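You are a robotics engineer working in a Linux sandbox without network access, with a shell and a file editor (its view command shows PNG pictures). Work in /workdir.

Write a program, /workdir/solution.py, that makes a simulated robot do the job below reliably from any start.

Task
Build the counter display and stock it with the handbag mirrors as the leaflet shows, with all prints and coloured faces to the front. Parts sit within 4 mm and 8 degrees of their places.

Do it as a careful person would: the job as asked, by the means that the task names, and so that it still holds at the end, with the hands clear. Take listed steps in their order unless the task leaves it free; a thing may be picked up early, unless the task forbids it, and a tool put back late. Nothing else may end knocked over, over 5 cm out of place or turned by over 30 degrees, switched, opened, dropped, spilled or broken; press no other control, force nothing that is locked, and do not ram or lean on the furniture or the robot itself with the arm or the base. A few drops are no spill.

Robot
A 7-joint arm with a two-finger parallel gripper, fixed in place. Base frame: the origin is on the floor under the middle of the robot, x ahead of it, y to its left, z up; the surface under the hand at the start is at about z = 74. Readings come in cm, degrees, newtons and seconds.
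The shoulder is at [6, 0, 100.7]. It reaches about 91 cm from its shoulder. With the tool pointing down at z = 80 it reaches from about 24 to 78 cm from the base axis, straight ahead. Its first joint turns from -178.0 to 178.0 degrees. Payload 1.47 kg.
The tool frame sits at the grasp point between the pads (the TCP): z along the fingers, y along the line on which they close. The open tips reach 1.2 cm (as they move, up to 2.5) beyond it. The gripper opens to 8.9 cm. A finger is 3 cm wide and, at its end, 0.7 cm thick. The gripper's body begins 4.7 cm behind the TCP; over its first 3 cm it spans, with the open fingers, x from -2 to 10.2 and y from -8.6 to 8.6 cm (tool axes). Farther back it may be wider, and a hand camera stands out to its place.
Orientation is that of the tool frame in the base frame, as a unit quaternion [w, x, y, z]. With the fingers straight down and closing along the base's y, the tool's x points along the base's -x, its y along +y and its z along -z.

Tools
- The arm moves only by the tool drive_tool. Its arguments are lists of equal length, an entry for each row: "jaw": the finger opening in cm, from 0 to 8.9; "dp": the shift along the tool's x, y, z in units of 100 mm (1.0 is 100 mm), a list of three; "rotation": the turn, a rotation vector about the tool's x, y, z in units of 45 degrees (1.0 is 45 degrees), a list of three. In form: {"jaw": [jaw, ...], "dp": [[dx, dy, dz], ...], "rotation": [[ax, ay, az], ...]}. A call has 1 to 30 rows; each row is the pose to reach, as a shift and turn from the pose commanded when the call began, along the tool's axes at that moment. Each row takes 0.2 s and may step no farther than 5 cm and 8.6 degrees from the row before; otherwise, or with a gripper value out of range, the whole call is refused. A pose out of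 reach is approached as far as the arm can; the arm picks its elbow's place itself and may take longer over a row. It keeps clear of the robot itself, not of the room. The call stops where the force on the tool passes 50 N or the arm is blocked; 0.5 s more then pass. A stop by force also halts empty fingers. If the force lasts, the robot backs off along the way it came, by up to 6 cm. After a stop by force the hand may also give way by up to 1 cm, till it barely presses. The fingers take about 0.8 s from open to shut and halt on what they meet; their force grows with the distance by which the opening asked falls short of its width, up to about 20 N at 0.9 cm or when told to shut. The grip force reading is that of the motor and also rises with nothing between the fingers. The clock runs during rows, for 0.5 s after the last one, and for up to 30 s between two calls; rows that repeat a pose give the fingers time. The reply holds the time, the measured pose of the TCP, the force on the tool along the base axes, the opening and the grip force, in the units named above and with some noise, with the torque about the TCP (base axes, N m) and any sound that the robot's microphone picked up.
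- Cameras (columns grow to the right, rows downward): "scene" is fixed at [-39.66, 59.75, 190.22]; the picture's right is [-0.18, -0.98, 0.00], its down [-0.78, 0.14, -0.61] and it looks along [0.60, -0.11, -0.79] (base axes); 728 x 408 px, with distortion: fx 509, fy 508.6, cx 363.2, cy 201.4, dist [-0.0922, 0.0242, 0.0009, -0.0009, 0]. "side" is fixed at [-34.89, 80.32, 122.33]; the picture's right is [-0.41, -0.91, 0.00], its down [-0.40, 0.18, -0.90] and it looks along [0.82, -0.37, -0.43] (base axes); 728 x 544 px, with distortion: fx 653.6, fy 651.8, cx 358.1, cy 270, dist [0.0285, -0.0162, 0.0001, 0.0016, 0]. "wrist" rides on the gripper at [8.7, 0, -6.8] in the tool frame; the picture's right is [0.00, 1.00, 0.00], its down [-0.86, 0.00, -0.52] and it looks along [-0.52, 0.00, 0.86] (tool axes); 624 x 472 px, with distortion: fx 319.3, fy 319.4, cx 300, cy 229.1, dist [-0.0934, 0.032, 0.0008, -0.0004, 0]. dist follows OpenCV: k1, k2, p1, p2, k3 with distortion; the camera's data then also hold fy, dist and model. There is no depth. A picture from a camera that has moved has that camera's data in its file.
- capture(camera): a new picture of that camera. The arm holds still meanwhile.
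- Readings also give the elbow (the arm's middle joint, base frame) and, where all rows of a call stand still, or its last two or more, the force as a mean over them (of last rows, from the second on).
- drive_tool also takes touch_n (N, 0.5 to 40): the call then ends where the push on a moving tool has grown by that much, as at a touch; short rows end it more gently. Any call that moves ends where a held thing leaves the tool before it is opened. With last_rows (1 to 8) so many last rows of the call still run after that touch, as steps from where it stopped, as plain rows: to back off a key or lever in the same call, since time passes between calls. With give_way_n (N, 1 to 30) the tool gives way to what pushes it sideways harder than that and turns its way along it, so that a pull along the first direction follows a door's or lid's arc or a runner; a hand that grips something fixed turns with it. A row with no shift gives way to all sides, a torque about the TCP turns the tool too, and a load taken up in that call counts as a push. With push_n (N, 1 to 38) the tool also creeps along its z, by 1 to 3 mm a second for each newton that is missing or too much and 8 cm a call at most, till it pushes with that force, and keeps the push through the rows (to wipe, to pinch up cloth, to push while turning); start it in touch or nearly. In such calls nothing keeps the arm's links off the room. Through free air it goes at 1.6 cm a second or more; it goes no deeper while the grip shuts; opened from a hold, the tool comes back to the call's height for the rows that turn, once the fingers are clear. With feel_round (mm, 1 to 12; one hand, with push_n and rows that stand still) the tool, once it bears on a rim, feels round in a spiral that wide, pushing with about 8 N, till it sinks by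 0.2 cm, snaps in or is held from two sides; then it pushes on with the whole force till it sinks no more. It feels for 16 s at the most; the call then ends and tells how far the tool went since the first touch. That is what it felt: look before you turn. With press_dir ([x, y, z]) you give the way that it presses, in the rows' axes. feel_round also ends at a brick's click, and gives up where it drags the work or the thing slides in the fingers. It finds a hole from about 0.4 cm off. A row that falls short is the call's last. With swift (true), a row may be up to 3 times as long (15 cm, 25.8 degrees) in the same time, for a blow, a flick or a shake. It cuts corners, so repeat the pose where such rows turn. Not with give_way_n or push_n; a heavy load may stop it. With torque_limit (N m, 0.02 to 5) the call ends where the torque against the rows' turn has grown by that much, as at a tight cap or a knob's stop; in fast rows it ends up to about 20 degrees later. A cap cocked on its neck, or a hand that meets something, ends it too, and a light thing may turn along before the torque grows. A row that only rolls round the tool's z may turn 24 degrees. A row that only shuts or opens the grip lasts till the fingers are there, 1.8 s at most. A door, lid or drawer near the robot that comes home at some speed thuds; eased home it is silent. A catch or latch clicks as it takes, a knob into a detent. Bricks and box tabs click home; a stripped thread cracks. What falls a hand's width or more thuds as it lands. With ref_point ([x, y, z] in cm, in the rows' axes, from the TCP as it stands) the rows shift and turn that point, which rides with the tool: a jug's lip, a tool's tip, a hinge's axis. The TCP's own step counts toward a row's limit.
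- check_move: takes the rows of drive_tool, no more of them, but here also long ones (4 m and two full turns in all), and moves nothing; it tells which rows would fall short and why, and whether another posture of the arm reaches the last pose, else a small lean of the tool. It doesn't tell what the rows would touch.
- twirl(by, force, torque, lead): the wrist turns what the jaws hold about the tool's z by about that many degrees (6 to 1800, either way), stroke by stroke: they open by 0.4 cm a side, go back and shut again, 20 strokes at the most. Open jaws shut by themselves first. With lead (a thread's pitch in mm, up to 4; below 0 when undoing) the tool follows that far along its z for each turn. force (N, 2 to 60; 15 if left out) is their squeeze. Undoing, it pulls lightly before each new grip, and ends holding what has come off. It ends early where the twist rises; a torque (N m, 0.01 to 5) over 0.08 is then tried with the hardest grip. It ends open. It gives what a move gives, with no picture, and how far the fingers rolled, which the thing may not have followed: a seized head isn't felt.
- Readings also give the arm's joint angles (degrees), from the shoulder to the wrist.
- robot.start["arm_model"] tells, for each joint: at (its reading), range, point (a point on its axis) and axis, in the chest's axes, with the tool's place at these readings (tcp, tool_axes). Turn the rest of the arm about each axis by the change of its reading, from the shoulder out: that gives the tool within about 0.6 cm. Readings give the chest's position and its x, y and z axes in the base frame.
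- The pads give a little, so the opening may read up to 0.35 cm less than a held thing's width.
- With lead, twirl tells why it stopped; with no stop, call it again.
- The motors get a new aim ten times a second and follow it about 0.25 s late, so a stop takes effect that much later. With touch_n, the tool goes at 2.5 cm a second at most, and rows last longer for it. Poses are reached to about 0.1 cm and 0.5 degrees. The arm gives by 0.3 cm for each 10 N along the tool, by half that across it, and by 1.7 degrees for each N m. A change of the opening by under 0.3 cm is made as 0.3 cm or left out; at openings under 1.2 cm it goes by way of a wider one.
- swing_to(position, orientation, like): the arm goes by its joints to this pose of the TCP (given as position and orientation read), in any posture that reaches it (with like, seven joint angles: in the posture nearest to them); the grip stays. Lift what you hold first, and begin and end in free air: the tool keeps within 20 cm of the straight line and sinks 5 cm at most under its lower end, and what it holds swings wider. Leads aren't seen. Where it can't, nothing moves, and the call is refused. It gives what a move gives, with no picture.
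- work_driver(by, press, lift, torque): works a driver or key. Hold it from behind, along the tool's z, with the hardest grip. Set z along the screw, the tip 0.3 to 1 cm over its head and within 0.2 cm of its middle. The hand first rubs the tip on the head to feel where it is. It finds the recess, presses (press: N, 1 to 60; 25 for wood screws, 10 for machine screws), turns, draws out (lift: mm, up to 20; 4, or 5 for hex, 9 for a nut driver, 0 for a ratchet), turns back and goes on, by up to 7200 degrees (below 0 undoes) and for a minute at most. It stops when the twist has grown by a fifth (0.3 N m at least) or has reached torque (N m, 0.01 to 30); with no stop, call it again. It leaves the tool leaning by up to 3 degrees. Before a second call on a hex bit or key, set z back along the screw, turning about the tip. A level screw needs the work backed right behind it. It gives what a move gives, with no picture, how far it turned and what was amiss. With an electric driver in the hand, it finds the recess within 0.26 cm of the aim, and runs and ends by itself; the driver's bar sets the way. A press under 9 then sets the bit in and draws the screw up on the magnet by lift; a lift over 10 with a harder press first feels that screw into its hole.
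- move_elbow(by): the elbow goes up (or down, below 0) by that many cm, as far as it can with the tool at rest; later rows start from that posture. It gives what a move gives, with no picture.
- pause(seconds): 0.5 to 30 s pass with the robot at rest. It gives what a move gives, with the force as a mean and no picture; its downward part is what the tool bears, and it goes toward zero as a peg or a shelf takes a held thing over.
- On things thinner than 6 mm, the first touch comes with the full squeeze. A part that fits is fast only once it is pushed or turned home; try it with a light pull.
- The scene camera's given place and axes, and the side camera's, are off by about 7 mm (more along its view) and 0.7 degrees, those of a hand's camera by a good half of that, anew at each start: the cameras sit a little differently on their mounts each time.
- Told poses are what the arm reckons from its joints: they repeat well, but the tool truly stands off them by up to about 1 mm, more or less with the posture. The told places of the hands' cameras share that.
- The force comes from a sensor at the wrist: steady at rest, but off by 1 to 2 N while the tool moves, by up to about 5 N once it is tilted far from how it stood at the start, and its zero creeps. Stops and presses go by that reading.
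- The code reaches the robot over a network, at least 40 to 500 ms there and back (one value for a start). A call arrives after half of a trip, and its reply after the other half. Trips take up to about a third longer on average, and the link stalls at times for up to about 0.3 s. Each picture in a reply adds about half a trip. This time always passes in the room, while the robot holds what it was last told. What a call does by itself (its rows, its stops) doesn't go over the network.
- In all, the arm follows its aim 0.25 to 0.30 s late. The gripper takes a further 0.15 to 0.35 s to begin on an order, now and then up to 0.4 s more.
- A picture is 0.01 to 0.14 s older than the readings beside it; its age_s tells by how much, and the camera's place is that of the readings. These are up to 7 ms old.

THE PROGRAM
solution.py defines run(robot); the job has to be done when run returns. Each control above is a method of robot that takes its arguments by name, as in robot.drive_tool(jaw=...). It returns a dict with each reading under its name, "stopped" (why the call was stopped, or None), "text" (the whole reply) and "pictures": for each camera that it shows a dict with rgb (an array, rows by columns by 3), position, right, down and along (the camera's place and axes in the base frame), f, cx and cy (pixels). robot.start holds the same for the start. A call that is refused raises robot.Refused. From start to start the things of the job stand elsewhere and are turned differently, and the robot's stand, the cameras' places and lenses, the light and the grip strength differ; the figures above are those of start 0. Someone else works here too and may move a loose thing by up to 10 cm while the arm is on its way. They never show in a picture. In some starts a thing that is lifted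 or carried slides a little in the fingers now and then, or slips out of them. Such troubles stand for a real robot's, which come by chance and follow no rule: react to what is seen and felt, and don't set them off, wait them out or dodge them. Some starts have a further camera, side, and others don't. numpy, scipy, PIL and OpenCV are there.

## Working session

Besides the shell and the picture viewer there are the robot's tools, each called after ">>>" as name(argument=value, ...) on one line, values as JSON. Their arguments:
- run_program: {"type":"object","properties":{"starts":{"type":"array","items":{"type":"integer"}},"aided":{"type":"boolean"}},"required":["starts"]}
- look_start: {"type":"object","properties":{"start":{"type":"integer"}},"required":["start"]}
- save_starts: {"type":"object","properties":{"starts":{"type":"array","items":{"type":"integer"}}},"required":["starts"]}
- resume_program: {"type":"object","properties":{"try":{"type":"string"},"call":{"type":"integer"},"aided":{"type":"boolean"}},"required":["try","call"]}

Start 0 reads:
t: 0.0
position: [45.13, 6.87, 103.83]
orientation: [0.0, -0.001, 1.0, 0.0]
ft_force: [0.0, 0.0, 0.0]
moment: [0.0, 0.0, 0.0]
finger_gap: 8.89
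grip_force: 0.1
joint angles: [87.3, -39.2, -58.3, 119.4, -32.7, 84.8, -140.9]
elbow: [9.69, -16.61, 125.11]
chest position: [0.0, 0.01, 100.7]
chest axes: [[1.0, 0.0, 0.0], [0.0, 1.0, 0.0], [0.0, 0.0, 1.0]]
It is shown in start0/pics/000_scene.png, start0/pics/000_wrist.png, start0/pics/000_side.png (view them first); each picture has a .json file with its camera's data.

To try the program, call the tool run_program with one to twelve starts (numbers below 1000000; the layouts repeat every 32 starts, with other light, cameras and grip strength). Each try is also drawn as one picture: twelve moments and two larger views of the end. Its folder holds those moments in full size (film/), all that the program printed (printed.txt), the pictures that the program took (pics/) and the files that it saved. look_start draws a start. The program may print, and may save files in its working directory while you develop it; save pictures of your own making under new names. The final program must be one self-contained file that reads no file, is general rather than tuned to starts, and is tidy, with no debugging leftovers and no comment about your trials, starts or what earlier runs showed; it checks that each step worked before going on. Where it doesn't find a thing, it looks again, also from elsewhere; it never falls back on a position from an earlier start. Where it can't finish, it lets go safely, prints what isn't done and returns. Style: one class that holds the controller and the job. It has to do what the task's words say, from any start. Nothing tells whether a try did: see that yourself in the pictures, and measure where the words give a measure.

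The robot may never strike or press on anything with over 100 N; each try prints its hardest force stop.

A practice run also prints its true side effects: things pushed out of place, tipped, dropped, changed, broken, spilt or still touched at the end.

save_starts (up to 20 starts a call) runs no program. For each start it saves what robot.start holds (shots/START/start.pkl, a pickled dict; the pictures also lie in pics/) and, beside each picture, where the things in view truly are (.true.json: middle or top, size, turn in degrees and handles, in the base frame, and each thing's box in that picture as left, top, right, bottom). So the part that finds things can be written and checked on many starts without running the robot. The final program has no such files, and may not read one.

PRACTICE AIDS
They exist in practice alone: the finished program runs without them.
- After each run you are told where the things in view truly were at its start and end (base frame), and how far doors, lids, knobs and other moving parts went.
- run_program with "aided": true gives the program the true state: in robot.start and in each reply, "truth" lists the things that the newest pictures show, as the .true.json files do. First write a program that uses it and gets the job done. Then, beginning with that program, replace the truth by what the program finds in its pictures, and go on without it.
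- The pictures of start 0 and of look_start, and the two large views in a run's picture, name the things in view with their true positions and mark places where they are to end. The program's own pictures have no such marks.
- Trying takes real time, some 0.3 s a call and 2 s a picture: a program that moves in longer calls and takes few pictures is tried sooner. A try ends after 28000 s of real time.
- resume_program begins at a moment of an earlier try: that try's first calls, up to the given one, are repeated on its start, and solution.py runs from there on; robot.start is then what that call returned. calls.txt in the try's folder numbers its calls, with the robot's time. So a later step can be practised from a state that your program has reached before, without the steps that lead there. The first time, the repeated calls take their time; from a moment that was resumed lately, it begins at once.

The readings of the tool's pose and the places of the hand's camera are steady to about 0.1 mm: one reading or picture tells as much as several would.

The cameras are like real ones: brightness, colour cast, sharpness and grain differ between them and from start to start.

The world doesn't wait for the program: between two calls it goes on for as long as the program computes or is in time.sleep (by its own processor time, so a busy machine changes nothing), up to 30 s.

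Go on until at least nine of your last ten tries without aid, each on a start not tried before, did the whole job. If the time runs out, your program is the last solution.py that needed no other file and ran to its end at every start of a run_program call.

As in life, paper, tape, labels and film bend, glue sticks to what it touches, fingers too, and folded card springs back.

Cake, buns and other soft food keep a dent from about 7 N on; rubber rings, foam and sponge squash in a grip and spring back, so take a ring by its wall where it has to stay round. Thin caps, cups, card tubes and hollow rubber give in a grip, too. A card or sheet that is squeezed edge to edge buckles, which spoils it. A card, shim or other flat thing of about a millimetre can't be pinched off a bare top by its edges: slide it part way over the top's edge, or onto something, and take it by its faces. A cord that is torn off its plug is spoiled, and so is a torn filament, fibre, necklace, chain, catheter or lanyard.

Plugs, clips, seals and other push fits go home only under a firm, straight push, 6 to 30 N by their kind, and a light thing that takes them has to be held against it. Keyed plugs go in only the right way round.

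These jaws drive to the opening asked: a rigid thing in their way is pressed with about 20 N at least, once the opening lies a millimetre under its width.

```bash
cd /workdir; ls -laR . | head -50; cat start0/pics/*.json; nproc; free -g; python3 -c "import cv2, numpy, scipy; print(cv2.__version__, numpy.__version__, scipy.__version__)"
```

```text
.:
total 16
drwxr-xr-x  4 agent agent 4096 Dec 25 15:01 .
drwxr-xr-x 22 root  root  4096 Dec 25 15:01 ..
drwxr-xr-x  2 agent agent 4096 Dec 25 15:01 pics
drwxr-xr-x  3 agent agent 4096 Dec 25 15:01 start0

./pics:
total 8
drwxr-xr-x 2 agent agent 4096 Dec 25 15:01 .
drwxr-xr-x 4 agent agent 4096 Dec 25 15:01 ..

./start0:
total 12
drwxr-xr-x 3 agent agent 4096 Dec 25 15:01 .
drwxr-xr-x 4 agent agent 4096 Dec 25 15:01 ..
drwxr-xr-x 2 agent agent 4096 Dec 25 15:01 pics

./start0/pics:
total 1368
drwxr-xr-x 2 agent agent   4096 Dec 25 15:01 .
drwxr-xr-x 3 agent agent   4096 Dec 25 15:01 ..
-rw-r--r-- 1 agent agent    276 Jan  1  1970 000_scene.json
-rw-r--r-- 1 agent agent 439801 Jan  1  1970 000_scene.png
-rw-r--r-- 1 agent agent    275 Jan  1  1970 000_side.json
-rw-r--r-- 1 agent agent 557231 Jan  1  1970 000_side.png
-rw-r--r-- 1 agent agent    268 Jan  1  1970 000_wrist.json
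-rw-r--r-- 1 agent agent 373933 Jan  1  1970 000_wrist.png
{"position": [-39.66, 59.75, 190.22], "right": [-0.179, -0.9838, 0.0], "down": [-0.7791, 0.1417, -0.6107], "along": [0.6009, -0.1093, -0.7918], "f": 509.0, "cx": 363.2, "cy": 201.4, "fy": 508.6, "dist": [-0.0922, 0.0242, 0.0009, -0.0009, 0], "model": "radial", "age_s": 0.074}{"position": [-34.89, 80.32, 122.33], "right": [-0.4124, -0.911, 0.0], "down": [-0.3956, 0.1791, -0.9008], "along": [0.8206, -0.3715, -0.4342], "f": 653.6, "cx": 358.1, "cy": 270.0, "fy": 651.8, "dist": [0.0285, -0.0162, 0.0001, 0.0016, 0], "model": "radial", "age_s": 0.045}{"position": [36.47, 6.82, 110.69], "right": [-0.0018, 1.0, -0.0011], "down": [0.8558, 0.0021, 0.5174], "along": [0.5174, -0.0, -0.8558], "f": 319.3, "cx": 300.0, "cy": 229.1, "fy": 319.4, "dist": [-0.0934, 0.032, 0.0008, -0.0004, 0], "model": "radial", "age_s": 0.03}2
               total        used        free      shared  buff/cache   available
Mem:               3           0           3           0           0           3
Swap:              0           0           0
4.12.0 2.3.5 1.16.1
```

View /workdir/start0/pics/000_scene.png

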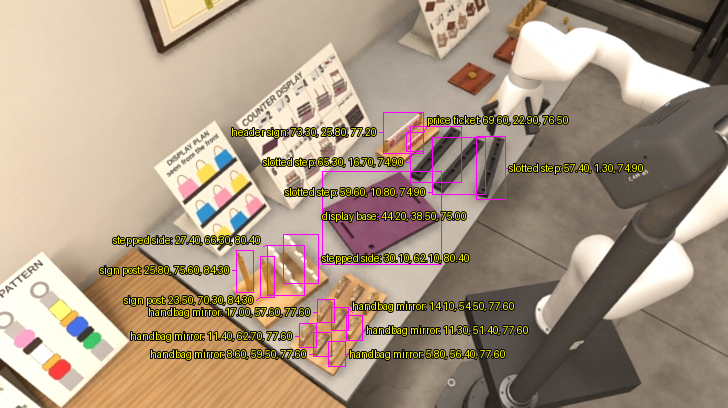

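View /workdir/start0/pics/000_wrist.png

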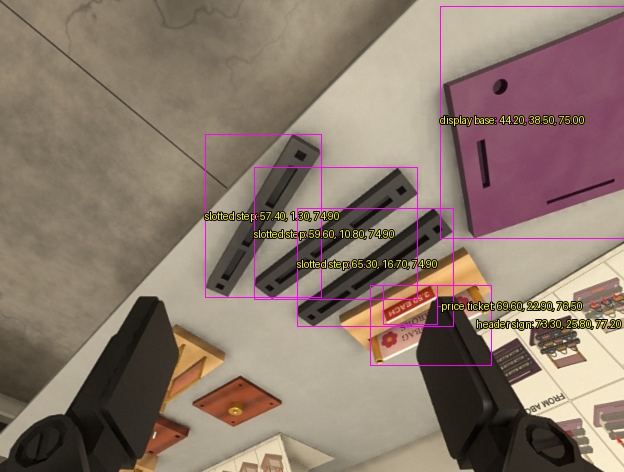

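View /workdir/start0/pics/000_side.png

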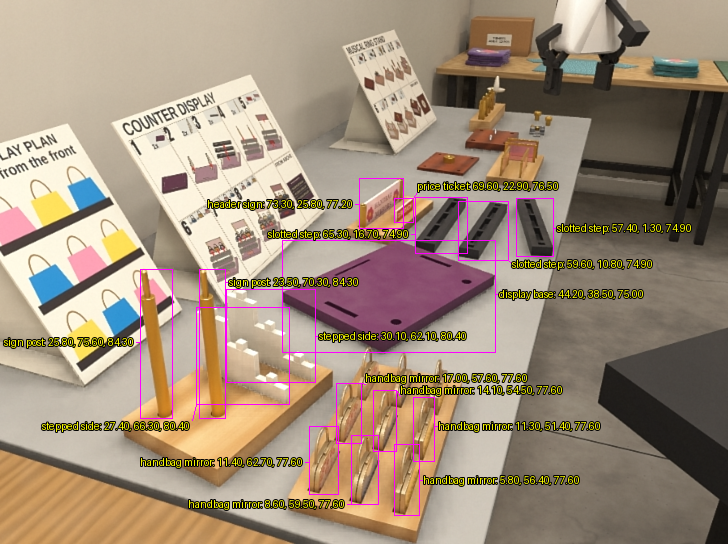

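>>> save_starts(starts=[0,1,2,3,4,5,6,7,8,9,10,11,12,13,14,15])

```text
shots/0: start.pkl, pics/000_scene.true.json, pics/000_wrist.true.json, pics/000_side.true.json
shots/1: start.pkl, pics/000_scene.true.json, pics/000_wrist.true.json, pics/000_side.true.json
shots/2: start.pkl, pics/000_scene.true.json, pics/000_wrist.true.json, pics/000_side.true.json
shots/3: start.pkl, pics/000_scene.true.json, pics/000_wrist.true.json, pics/000_side.true.json
shots/4: start.pkl, pics/000_scene.true.json, pics/000_wrist.true.json, pics/000_side.true.json
shots/5: start.pkl, pics/000_scene.true.json, pics/000_wrist.true.json, pics/000_side.true.json
shots/6: start.pkl, pics/000_scene.true.json, pics/000_wrist.true.json, pics/000_side.true.json
shots/7: start.pkl, pics/000_scene.true.json, pics/000_wrist.true.json, pics/000_side.true.json
shots/8: start.pkl, pics/000_scene.true.json, pics/000_wrist.true.json, pics/000_side.true.json
shots/9: start.pkl, pics/000_scene.true.json, pics/000_wrist.true.json, pics/000_side.true.json
shots/10: start.pkl, pics/000_scene.true.json, pics/000_wrist.true.json, pics/000_side.true.json
shots/11: start.pkl, pics/000_scene.true.json, pics/000_wrist.true.json, pics/000_side.true.json
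shots/12: start.pkl, pics/000_scene.true.json, pics/000_wrist.true.json, pics/000_side.true.json
shots/13: start.pkl, pics/000_scene.true.json, pics/000_wrist.true.json, pics/000_side.true.json
shots/14: start.pkl, pics/000_scene.true.json, pics/000_wrist.true.json, pics/000_side.true.json
shots/15: start.pkl, pics/000_scene.true.json, pics/000_wrist.true.json, pics/000_side.true.json
```

>>> look_start(start=1)

```text
t: 0.0
position: [13.68, 39.29, 103.18]
orientation: [0.0, -0.001, 1.0, -0.001]
ft_force: [0.0, 0.0, 0.0]
moment: [0.0, 0.0, 0.0]
finger_gap: 8.88
grip_force: 0.0
joint angles: [77.9, -15.1, 1.0, 121.9, 0.3, 73.3, -101.3]
elbow: [5.39, -2.51, 130.39]
chest position: [-0.01, 0.0, 100.69]
chest axes: [[1.0, 0.0, 0.0], [0.0, 1.0, 0.0], [0.0, 0.0, 1.0]]
pictures: runs/002_start1/pics/000_scene.png, runs/002_start1/pics/000_wrist.png, runs/002_start1/pics/000_side.png
```

```bash
cd /workdir; ls shots/0 shots/0/pics; cat shots/0/pics/000_scene.true.json; echo; cat shots/0/pics/000_side.true.json; python3 -c "
import pickle
d=pickle.load(open('shots/0/start.pkl','rb'))
for k,v in d.items():
    if k=='pictures':
        for c,p in v.items(): print(c,{a:(b if a!='rgb' else b.shape) for a,b in p.items()})
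    else: print(k,v)
"
```

```text
shots/0:
pics
start.pkl

shots/0/pics:
000_scene.json
000_scene.png
000_scene.true.json
000_side.json
000_side.png
000_side.true.json
000_wrist.json
000_wrist.png
000_wrist.true.json
{"time_s": 0.0, "things": [{"name": "display base", "centre": [44.2, 38.5, 75.0], "size": [27.0, 20.0, 2.1], "yaw": 113.0, "tilt": 0, "foot_top_z": [74.0, 76.1], "box": [322, 171, 441, 264]}, {"name": "stepped side", "centre": [27.4, 66.3, 80.4], "size": [0.8, 12.6, 10.1], "yaw": -57.0, "tilt": 0, "foot_top_z": [75.4, 85.5], "box": [267, 245, 304, 295]}, {"name": "sign post", "centre": [23.5, 70.3, 84.3], "size": [1.4, 1.4, 19.3], "yaw": 123.0, "tilt": 0, "foot_top_z": [74.6, 93.9], "box": [260, 256, 274, 297]}, {"name": "stepped side", "centre": [30.1, 62.1, 80.4], "size": [0.8, 12.6, 10.1], "yaw": -57.0, "tilt": 0, "foot_top_z": [75.4, 85.5], "box": [283, 234, 318, 283]}, {"name": "sign post", "centre": [25.8, 75.6, 84.3], "size": [1.4, 1.4, 19.3], "yaw": 123.0, "tilt": 0, "foot_top_z": [74.6, 93.9], "box": [236, 250, 253, 292]}, {"name": "slotted step", "centre": [57.4, 1.3, 74.9], "size": [25.0, 3.6, 1.8], "yaw": 149.0, "tilt": 0, "foot_top_z": [74.0, 75.8], "box": [476, 136, 505, 199]}, {"name": "slotted step", "centre": [59.6, 10.8, 74.9], "size": [25.0, 3.6, 1.8], "yaw": -47.0, "tilt": 0, "foot_top_z": [74.0, 75.8], "box": [432, 137, 485, 194]}, {"name": "slotted step", "centre": [65.3, 16.7, 74.9], "size": [25.0, 3.6, 1.8], "yaw": -45.0, "tilt": 0, "foot_top_z": [74.0, 75.8], "box": [410, 126, 461, 182]}, {"name": "header sign", "centre": [73.3, 25.8, 77.2], "size": [18.4, 1.4, 5.5], "yaw": -51.0, "tilt": 0, "foot_top_z": [74.5, 80.0], "box": [383, 112, 423, 153]}, {"name": "price ticket", "centre": [69.6, 22.9, 76.5], "size": [8.0, 0.4, 3.2], "yaw":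 -51.0, "tilt": 0, "foot_top_z": [74.9, 78.1], "box": [406, 132, 423, 151]}, {"name": "handbag mirror", "centre": [5.8, 56.4, 77.6], "size": [5.8, 1.0, 6.1], "yaw": -42.0, "tilt": 0, "foot_top_z": [74.6, 80.7], "box": [328, 341, 345, 366]}, {"name": "handbag mirror", "centre": [8.6, 59.5, 77.6], "size": [5.8, 1.0, 6.1], "yaw": -42.0, "tilt": 0, "foot_top_z": [74.6, 80.7], "box": [313, 332, 331, 356]}, {"name": "handbag mirror", "centre": [11.4, 62.7, 77.6], "size": [5.8, 1.0, 6.1], "yaw": -42.0, "tilt": 0, "foot_top_z": [74.6, 80.7], "box": [299, 323, 316, 347]}, {"name": "handbag mirror", "centre": [14.1, 54.5, 77.6], "size": [5.8, 1.0, 6.1], "yaw": -42.0, "tilt": 0, "foot_top_z": [74.6, 80.7], "box": [331, 307, 348, 330]}, {"name": "handbag mirror", "centre": [17.0, 57.6, 77.6], "size": [5.8, 1.0, 6.1], "yaw": -42.0, "tilt": 0, "foot_top_z": [74.6, 80.7], "box": [317, 299, 334, 322]}, {"name": "handbag mirror", "centre": [11.3, 51.4, 77.6], "size": [5.8, 1.0, 6.1], "yaw": -42.0, "tilt": 0, "foot_top_z": [74.6, 80.7], "box": [346, 315, 362, 340]}]}
{"time_s": 0.0, "things": [{"name": "display base", "centre": [44.2, 38.5, 75.0], "size": [27.0, 20.0, 2.1], "yaw": 113.0, "tilt": 0, "foot_top_z": [74.0, 76.1], "box": [282, 240, 495, 352]}, {"name": "stepped side", "centre": [27.4, 66.3, 80.4], "size": [0.8, 12.6, 10.1], "yaw": -57.0, "tilt": 0, "foot_top_z": [75.4, 85.5], "box": [196, 307, 289, 404]}, {"name": "sign post", "centre": [23.5, 70.3, 84.3], "size": [1.4, 1.4, 19.3], "yaw": 123.0, "tilt": 0, "foot_top_z": [74.6, 93.9], "box": [199, 269, 225, 418]}, {"name": "stepped side", "centre": [30.1, 62.1, 80.4], "size": [0.8, 12.6, 10.1], "yaw": -57.0, "tilt": 0, "foot_top_z": [75.4, 85.5], "box": [226, 289, 315, 382]}, {"name": "sign post", "centre": [25.8, 75.6, 84.3],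 "size": [1.4, 1.4, 19.3], "yaw": 123.0, "tilt": 0, "foot_top_z": [74.6, 93.9], "box": [140, 269, 172, 418]}, {"name": "slotted step", "centre": [57.4, 1.3, 74.9], "size": [25.0, 3.6, 1.8], "yaw": 149.0, "tilt": 0, "foot_top_z": [74.0, 75.8], "box": [516, 198, 553, 256]}, {"name": "slotted step", "centre": [59.6, 10.8, 74.9], "size": [25.0, 3.6, 1.8], "yaw": -47.0, "tilt": 0, "foot_top_z": [74.0, 75.8], "box": [458, 201, 508, 260]}, {"name": "slotted step", "centre": [65.3, 16.7, 74.9], "size": [25.0, 3.6, 1.8], "yaw": -45.0, "tilt": 0, "foot_top_z": [74.0, 75.8], "box": [415, 197, 467, 253]}, {"name": "header sign", "centre": [73.3, 25.8, 77.2], "size": [18.4, 1.4, 5.5], "yaw": -51.0, "tilt": 0, "foot_top_z": [74.5, 80.0], "box": [359, 178, 403, 228]}, {"name": "price ticket", "centre": [69.6, 22.9, 76.5], "size": [8.0, 0.4, 3.2], "yaw": -51.0, "tilt": 0, "foot_top_z": [74.9, 78.1], "box": [394, 198, 413, 222]}, {"name": "handbag mirror", "centre": [5.8, 56.4, 77.6], "size": [5.8, 1.0, 6.1], "yaw": -42.0, "tilt": 0, "foot_top_z": [74.6, 80.7], "box": [394, 444, 419, 515]}, {"name": "handbag mirror", "centre": [8.6, 59.5, 77.6], "size": [5.8, 1.0, 6.1], "yaw": -42.0, "tilt": 0, "foot_top_z": [74.6, 80.7], "box": [351, 435, 378, 504]}, {"name": "handbag mirror", "centre": [11.4, 62.7, 77.6], "size": [5.8, 1.0, 6.1], "yaw": -42.0, "tilt": 0, "foot_top_z": [74.6, 80.7], "box": [309, 426, 338, 494]}, {"name": "handbag mirror", "centre": [14.1, 54.5, 77.6], "size": [5.8, 1.0, 6.1], "yaw": -42.0, "tilt": 0, "foot_top_z": [74.6, 80.7], "box": [373, 390, 396, 451]}, {"name": "handbag mirror", "centre": [17.0, 57.6, 77.6], "size": [5.8, 1.0, 6.1], "yaw": -42.0, "tilt": 0, "foot_top_z": [74.6, 80.7], "box": [336, 383, 361, 443]}, {"name": "handbag mirror", "centre": [11.3, 51.4, 77.6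], "size": [5.8, 1.0, 6.1], "yaw": -42.0, "tilt": 0, "foot_top_z": [74.6, 80.7], "box": [413, 397, 434, 461]}]}stopped None
text t: 0.0
position: [45.13, 6.87, 103.83]
orientation: [0.0, -0.001, 1.0, 0.0]
ft_force: [0.0, 0.0, 0.0]
moment: [0.0, 0.0, 0.0]
finger_gap: 8.89
grip_force: 0.1
joint angles: [87.3, -39.2, -58.3, 119.4, -32.7, 84.8, -140.9]
elbow: [9.69, -16.61, 125.11]
chest position: [0.0, 0.01, 100.7]
chest axes: [[1.0, 0.0, 0.0], [0.0, 1.0, 0.0], [0.0, 0.0, 1.0]]
t 0.0
position [45.13, 6.87, 103.83]
orientation [0.0, -0.001, 1.0, 0.0]
ft_force [0.0, 0.0, 0.0]
moment [0.0, 0.0, 0.0]
finger_gap 8.89
grip_force 0.1
joint angles [87.3, -39.2, -58.3, 119.4, -32.7, 84.8, -140.9]
elbow [9.69, -16.61, 125.11]
chest position [0.0, 0.01, 100.7]
chest axes [[1.0, 0.0, 0.0], [0.0, 1.0, 0.0], [0.0, 0.0, 1.0]]
scene {'position': array([-39.66,  59.75, 190.22]), 'right': array([-0.179 , -0.9838,  0.    ]), 'down': array([-0.7791,  0.1417, -0.6107]), 'along': array([ 0.6009, -0.1093, -0.7918]), 'f': 509.0, 'cx': 363.2, 'cy': 201.4, 'fy': 508.6, 'dist': array([-0.0922,  0.0242,  0.0009, -0.0009,  0.    ]), 'model': 'radial', 'age_s': 0.074, 'rgb': (408, 728, 3)}
wrist {'position': array([ 36.47,   6.82, 110.69]), 'right': array([-0.0018,  1.    , -0.0011]), 'down': array([0.8558, 0.0021, 0.5174]), 'along': array([ 0.5174, -0.    , -0.8558]), 'f': 319.3, 'cx': 300.0, 'cy': 229.1, 'fy': 319.4, 'dist': array([-0.0934,  0.032 ,  0.0008, -0.0004,  0.    ]), 'model': 'radial', 'age_s': 0.03, 'rgb': (472, 624, 3)}
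side {'position': array([-34.89,  80.32, 122.33]), 'right': array([-0.4124, -0.911 ,  0.    ]), 'down': array([-0.3956,  0.1791, -0.9008]), 'along': array([ 0.8206, -0.3715, -0.4342]), 'f': 653.6, 'cx': 358.1, 'cy': 270.0, 'fy': 651.8, 'dist': array([ 0.0285, -0.0162,  0.0001,  0.0016,  0.    ]), 'model': 'radial', 'age_s': 0.045, 'rgb': (544, 728, 3)}
arm_model {'at': [87.26, -39.21, -58.31, 119.42, -32.75, 84.76, -140.92], 'range': [[-175.0, 175.0], [-116.0, 118.0], [-175.0, 175.0], [-3.0, 181.0], [-175.0, 175.0], [-95.0, 178.0], [-175.0, 175.0]], 'point': [[6.0, 0.0, 0.0], [6.0, 0.0, 0.0], [5.11, -18.5, 22.7], [9.68, -16.58, 24.45], [39.23, 2.09, 27.81], [39.23, 2.09, 27.81], [45.13, 6.88, 18.11]], 'axis': [[0.0, 0.0, 1.0], [-0.9989, 0.0478, 0.0], [-0.0302, -0.6314, 0.7749], [-0.4932, 0.6837, 0.5379], [0.7721, 0.6289, -0.0913], [-0.6316, 0.7753, -0.001], [0.0006, -0.0008, -1.0]], 'slides': [False, False, False, False, False, False, False], 'tcp': [45.14, 6.87, 3.13], 'tool_axes': [[-1.0, -0.0015, -0.0006], [-0.0015, 1.0, -0.0008], [0.0006, -0.0008, -1.0]]}
```

View /workdir/runs/002_start1/pics/000_scene.png

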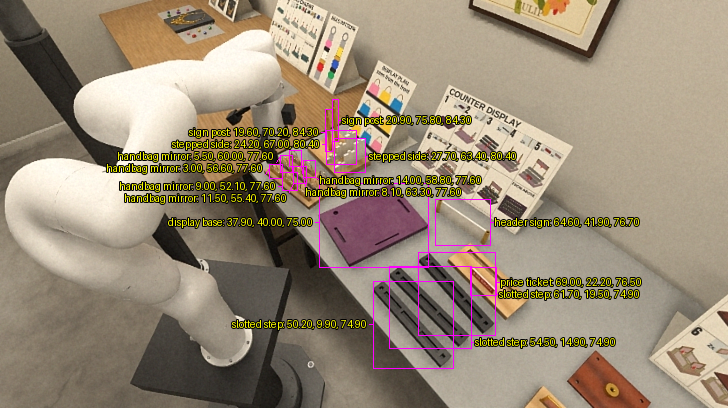

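View /workdir/runs/002_start1/pics/000_side.png

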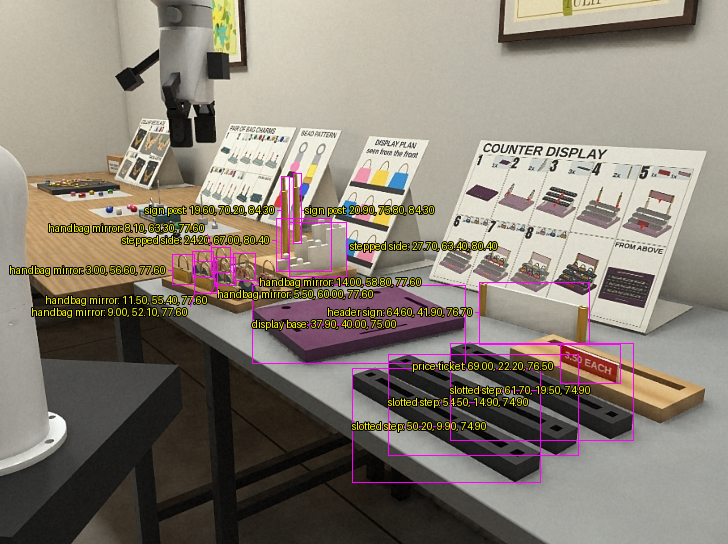

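>>> save_starts(starts=[16,17,18,19,20,21,22,23,24,25,26,27,28,29,30,31])

```text
shots/16: start.pkl, pics/000_scene.true.json, pics/000_wrist.true.json, pics/000_side.true.json
shots/17: start.pkl, pics/000_scene.true.json, pics/000_wrist.true.json, pics/000_side.true.json
shots/18: start.pkl, pics/000_scene.true.json, pics/000_wrist.true.json, pics/000_side.true.json
shots/19: start.pkl, pics/000_scene.true.json, pics/000_wrist.true.json, pics/000_side.true.json
shots/20: start.pkl, pics/000_scene.true.json, pics/000_wrist.true.json, pics/000_side.true.json
shots/21: start.pkl, pics/000_scene.true.json, pics/000_wrist.true.json, pics/000_side.true.json
shots/22: start.pkl, pics/000_scene.true.json, pics/000_wrist.true.json, pics/000_side.true.json
shots/23: start.pkl, pics/000_scene.true.json, pics/000_wrist.true.json, pics/000_side.true.json
shots/24: start.pkl, pics/000_scene.true.json, pics/000_wrist.true.json, pics/000_side.true.json
shots/25: start.pkl, pics/000_scene.true.json, pics/000_wrist.true.json, pics/000_side.true.json
shots/26: start.pkl, pics/000_scene.true.json, pics/000_wrist.true.json, pics/000_side.true.json
shots/27: start.pkl, pics/000_scene.true.json, pics/000_wrist.true.json, pics/000_side.true.json
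shots/28: start.pkl, pics/000_scene.true.json, pics/000_wrist.true.json, pics/000_side.true.json
shots/29: start.pkl, pics/000_scene.true.json, pics/000_wrist.true.json, pics/000_side.true.json
shots/30: start.pkl, pics/000_scene.true.json, pics/000_wrist.true.json, pics/000_side.true.json
shots/31: start.pkl, pics/000_scene.true.json, pics/000_wrist.true.json, pics/000_side.true.json
```

```bash
cd /workdir; mkdir -p tmp; cat > tmp/mont.py <<'E'
import pickle, cv2, numpy as np, json, glob
for g in range(4):
    ims=[]
    for s in range(g*8,g*8+8):
        try: d=pickle.load(open(f'shots/{s}/start.pkl','rb'))
        except Exception as e: print(e); continue
        im=d['pictures']['scene']['rgb'][:,:,::-1].copy()
        print(s,list(d['pictures']),im.shape,d['position'],d['pictures']['scene']['position'], d['pictures']['wrist']['f'], d['pictures']['wrist']['rgb'].shape)
        im=cv2.resize(im,(728,408))
        cv2.putText(im,str(s),(10,30),0,1,(0,0,255),2)
        ims.append(im)
    if len(ims)==8:
        cv2.imwrite(f'tmp/m{g}.png',np.vstack([np.hstack(ims[i:i+2]) for i in range(0,8,2)]))
E
python3 tmp/mont.py
```

```text
0 ['scene', 'wrist', 'side'] (408, 728, 3) [45.13, 6.87, 103.83] [-39.66  59.75 190.22] 319.3 (472, 624, 3)
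1 ['scene', 'wrist', 'side'] (408, 728, 3) [13.68, 39.29, 103.18] [ 42.95 -25.36 160.56] 319.3 (472, 624, 3)
2 ['scene', 'wrist', 'side'] (408, 728, 3) [40.52, 34.8, 103.84] [ 73.8  -37.62 160.32] 319.3 (472, 624, 3)
3 ['scene', 'wrist', 'side'] (408, 728, 3) [42.11, 5.91, 107.34] [ 38.61 -75.15 168.93] 319.3 (472, 624, 3)
4 ['scene', 'wrist', 'side'] (408, 728, 3) [44.36, 15.35, 103.16] [-17.53  56.61 160.41] 319.3 (472, 624, 3)
5 ['scene', 'wrist', 'side'] (408, 728, 3) [38.68, 25.42, 107.06] [-19.32 -54.87 148.47] 319.3 (472, 624, 3)
6 ['scene', 'wrist', 'side'] (408, 728, 3) [47.07, 0.68, 99.5] [ 32.41  70.29 140.38] 319.3 (472, 624, 3)
7 ['scene', 'wrist', 'side'] (408, 728, 3) [42.86, -17.65, 107.63] [ 33.39  68.93 146.99] 319.3 (472, 624, 3)
8 ['scene', 'wrist', 'side'] (408, 728, 3) [-8.09, 45.24, 101.18] [ 63.19 -30.89 160.14] 319.3 (472, 624, 3)
9 ['scene', 'wrist', 'side'] (408, 728, 3) [41.6, -20.31, 105.69] [ -4.02  56.36 138.35] 319.3 (472, 624, 3)
10 ['scene', 'wrist', 'side'] (408, 728, 3) [46.05, -5.15, 101.57] [  -3.38 -108.02  165.21] 319.3 (472, 624, 3)
11 ['scene', 'wrist', 'side'] (408, 728, 3) [46.57, 6.85, 101.59] [-15.    63.74 154.06] 319.3 (472, 624, 3)
12 ['scene', 'wrist', 'side'] (408, 728, 3) [45.29, 28.28, 102.6] [ 13.54 -45.37 169.46] 319.3 (472, 624, 3)
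13 ['scene', 'wrist', 'side'] (408, 728, 3) [39.45, -24.22, 104.99] [ 25.28  56.99 155.94] 319.3 (472, 624, 3)
14 ['scene', 'wrist', 'side'] (408, 728, 3) [46.19, 3.63, 103.7] [ -9.16  39.08 152.12] 319.3 (472, 624, 3)
15 ['scene', 'wrist', 'side'] (408, 728, 3) [41.11, 3.15, 108.69] [  4.89  66.15 143.57] 319.3 (472, 624, 3)
16 ['scene', 'wrist', 'side'] (408, 728, 3) [41.45, 20.67, 101.72] [-11.47  54.25 144.77] 319.3 (472, 624, 3)
17 ['scene', 'wrist', 'side'] (408, 728, 3) [23.85, 29.44, 107.26] [ 69.04 -61.55 185.54] 319.3 (472, 624, 3)
18 ['scene', 'wrist', 'side'] (408, 728, 3) [42.01, 7.61, 107.47] [-27.5   36.28 154.16] 319.3 (472, 624, 3)
19 ['scene', 'wrist', 'side'] (408, 728, 3) [27.27, 40.87, 101.84] [-119.32   88.71  232.18] 319.3 (472, 624, 3)
20 ['scene', 'wrist', 'side'] (408, 728, 3) [28.6, 44.31, 101.08] [  1.55 -44.03 165.48] 319.3 (472, 624, 3)
21 ['scene', 'wrist', 'side'] (408, 728, 3) [34.95, 37.26, 103.29] [ 33.83 -74.89 154.34] 319.3 (472, 624, 3)
22 ['scene', 'wrist', 'side'] (408, 728, 3) [43.36, 12.94, 103.94] [ 14.45 -62.37 147.04] 319.3 (472, 624, 3)
23 ['scene', 'wrist', 'side'] (408, 728, 3) [38.02, 36.45, 110.13] [-34.46  88.38 153.88] 319.3 (472, 624, 3)
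24 ['scene', 'wrist', 'side'] (408, 728, 3) [-1.51, 44.68, 109.26] [ 54.33 -31.61 154.85] 319.3 (472, 624, 3)
25 ['scene', 'wrist', 'side'] (408, 728, 3) [37.6, 10.98, 106.98] [-70.86  48.52 156.14] 319.3 (472, 624, 3)
26 ['scene', 'wrist', 'side'] (408, 728, 3) [14.45, 33.58, 102.38] [ 54.17 -41.62 143.04] 319.3 (472, 624, 3)
27 ['scene', 'wrist', 'side'] (408, 728, 3) [39.16, 1.8, 105.01] [-10.62  55.92 143.34] 319.3 (472, 624, 3)
28 ['scene', 'wrist', 'side'] (408, 728, 3) [41.25, 20.95, 106.26] [ 69.61 -48.07 168.71] 319.3 (472, 624, 3)
29 ['scene', 'wrist', 'side'] (408, 728, 3) [42.26, 32.68, 107.53] [-46.47  55.41 148.07] 319.3 (472, 624, 3)
30 ['scene', 'wrist', 'side'] (408, 728, 3) [46.85, 7.62, 99.42] [  30.98 -107.4   188.55] 319.3 (472, 624, 3)
31 ['scene', 'wrist', 'side'] (408, 728, 3) [18.25, 34.83, 103.77] [ 54.37 -25.94 167.55] 319.3 (472, 624, 3)
```

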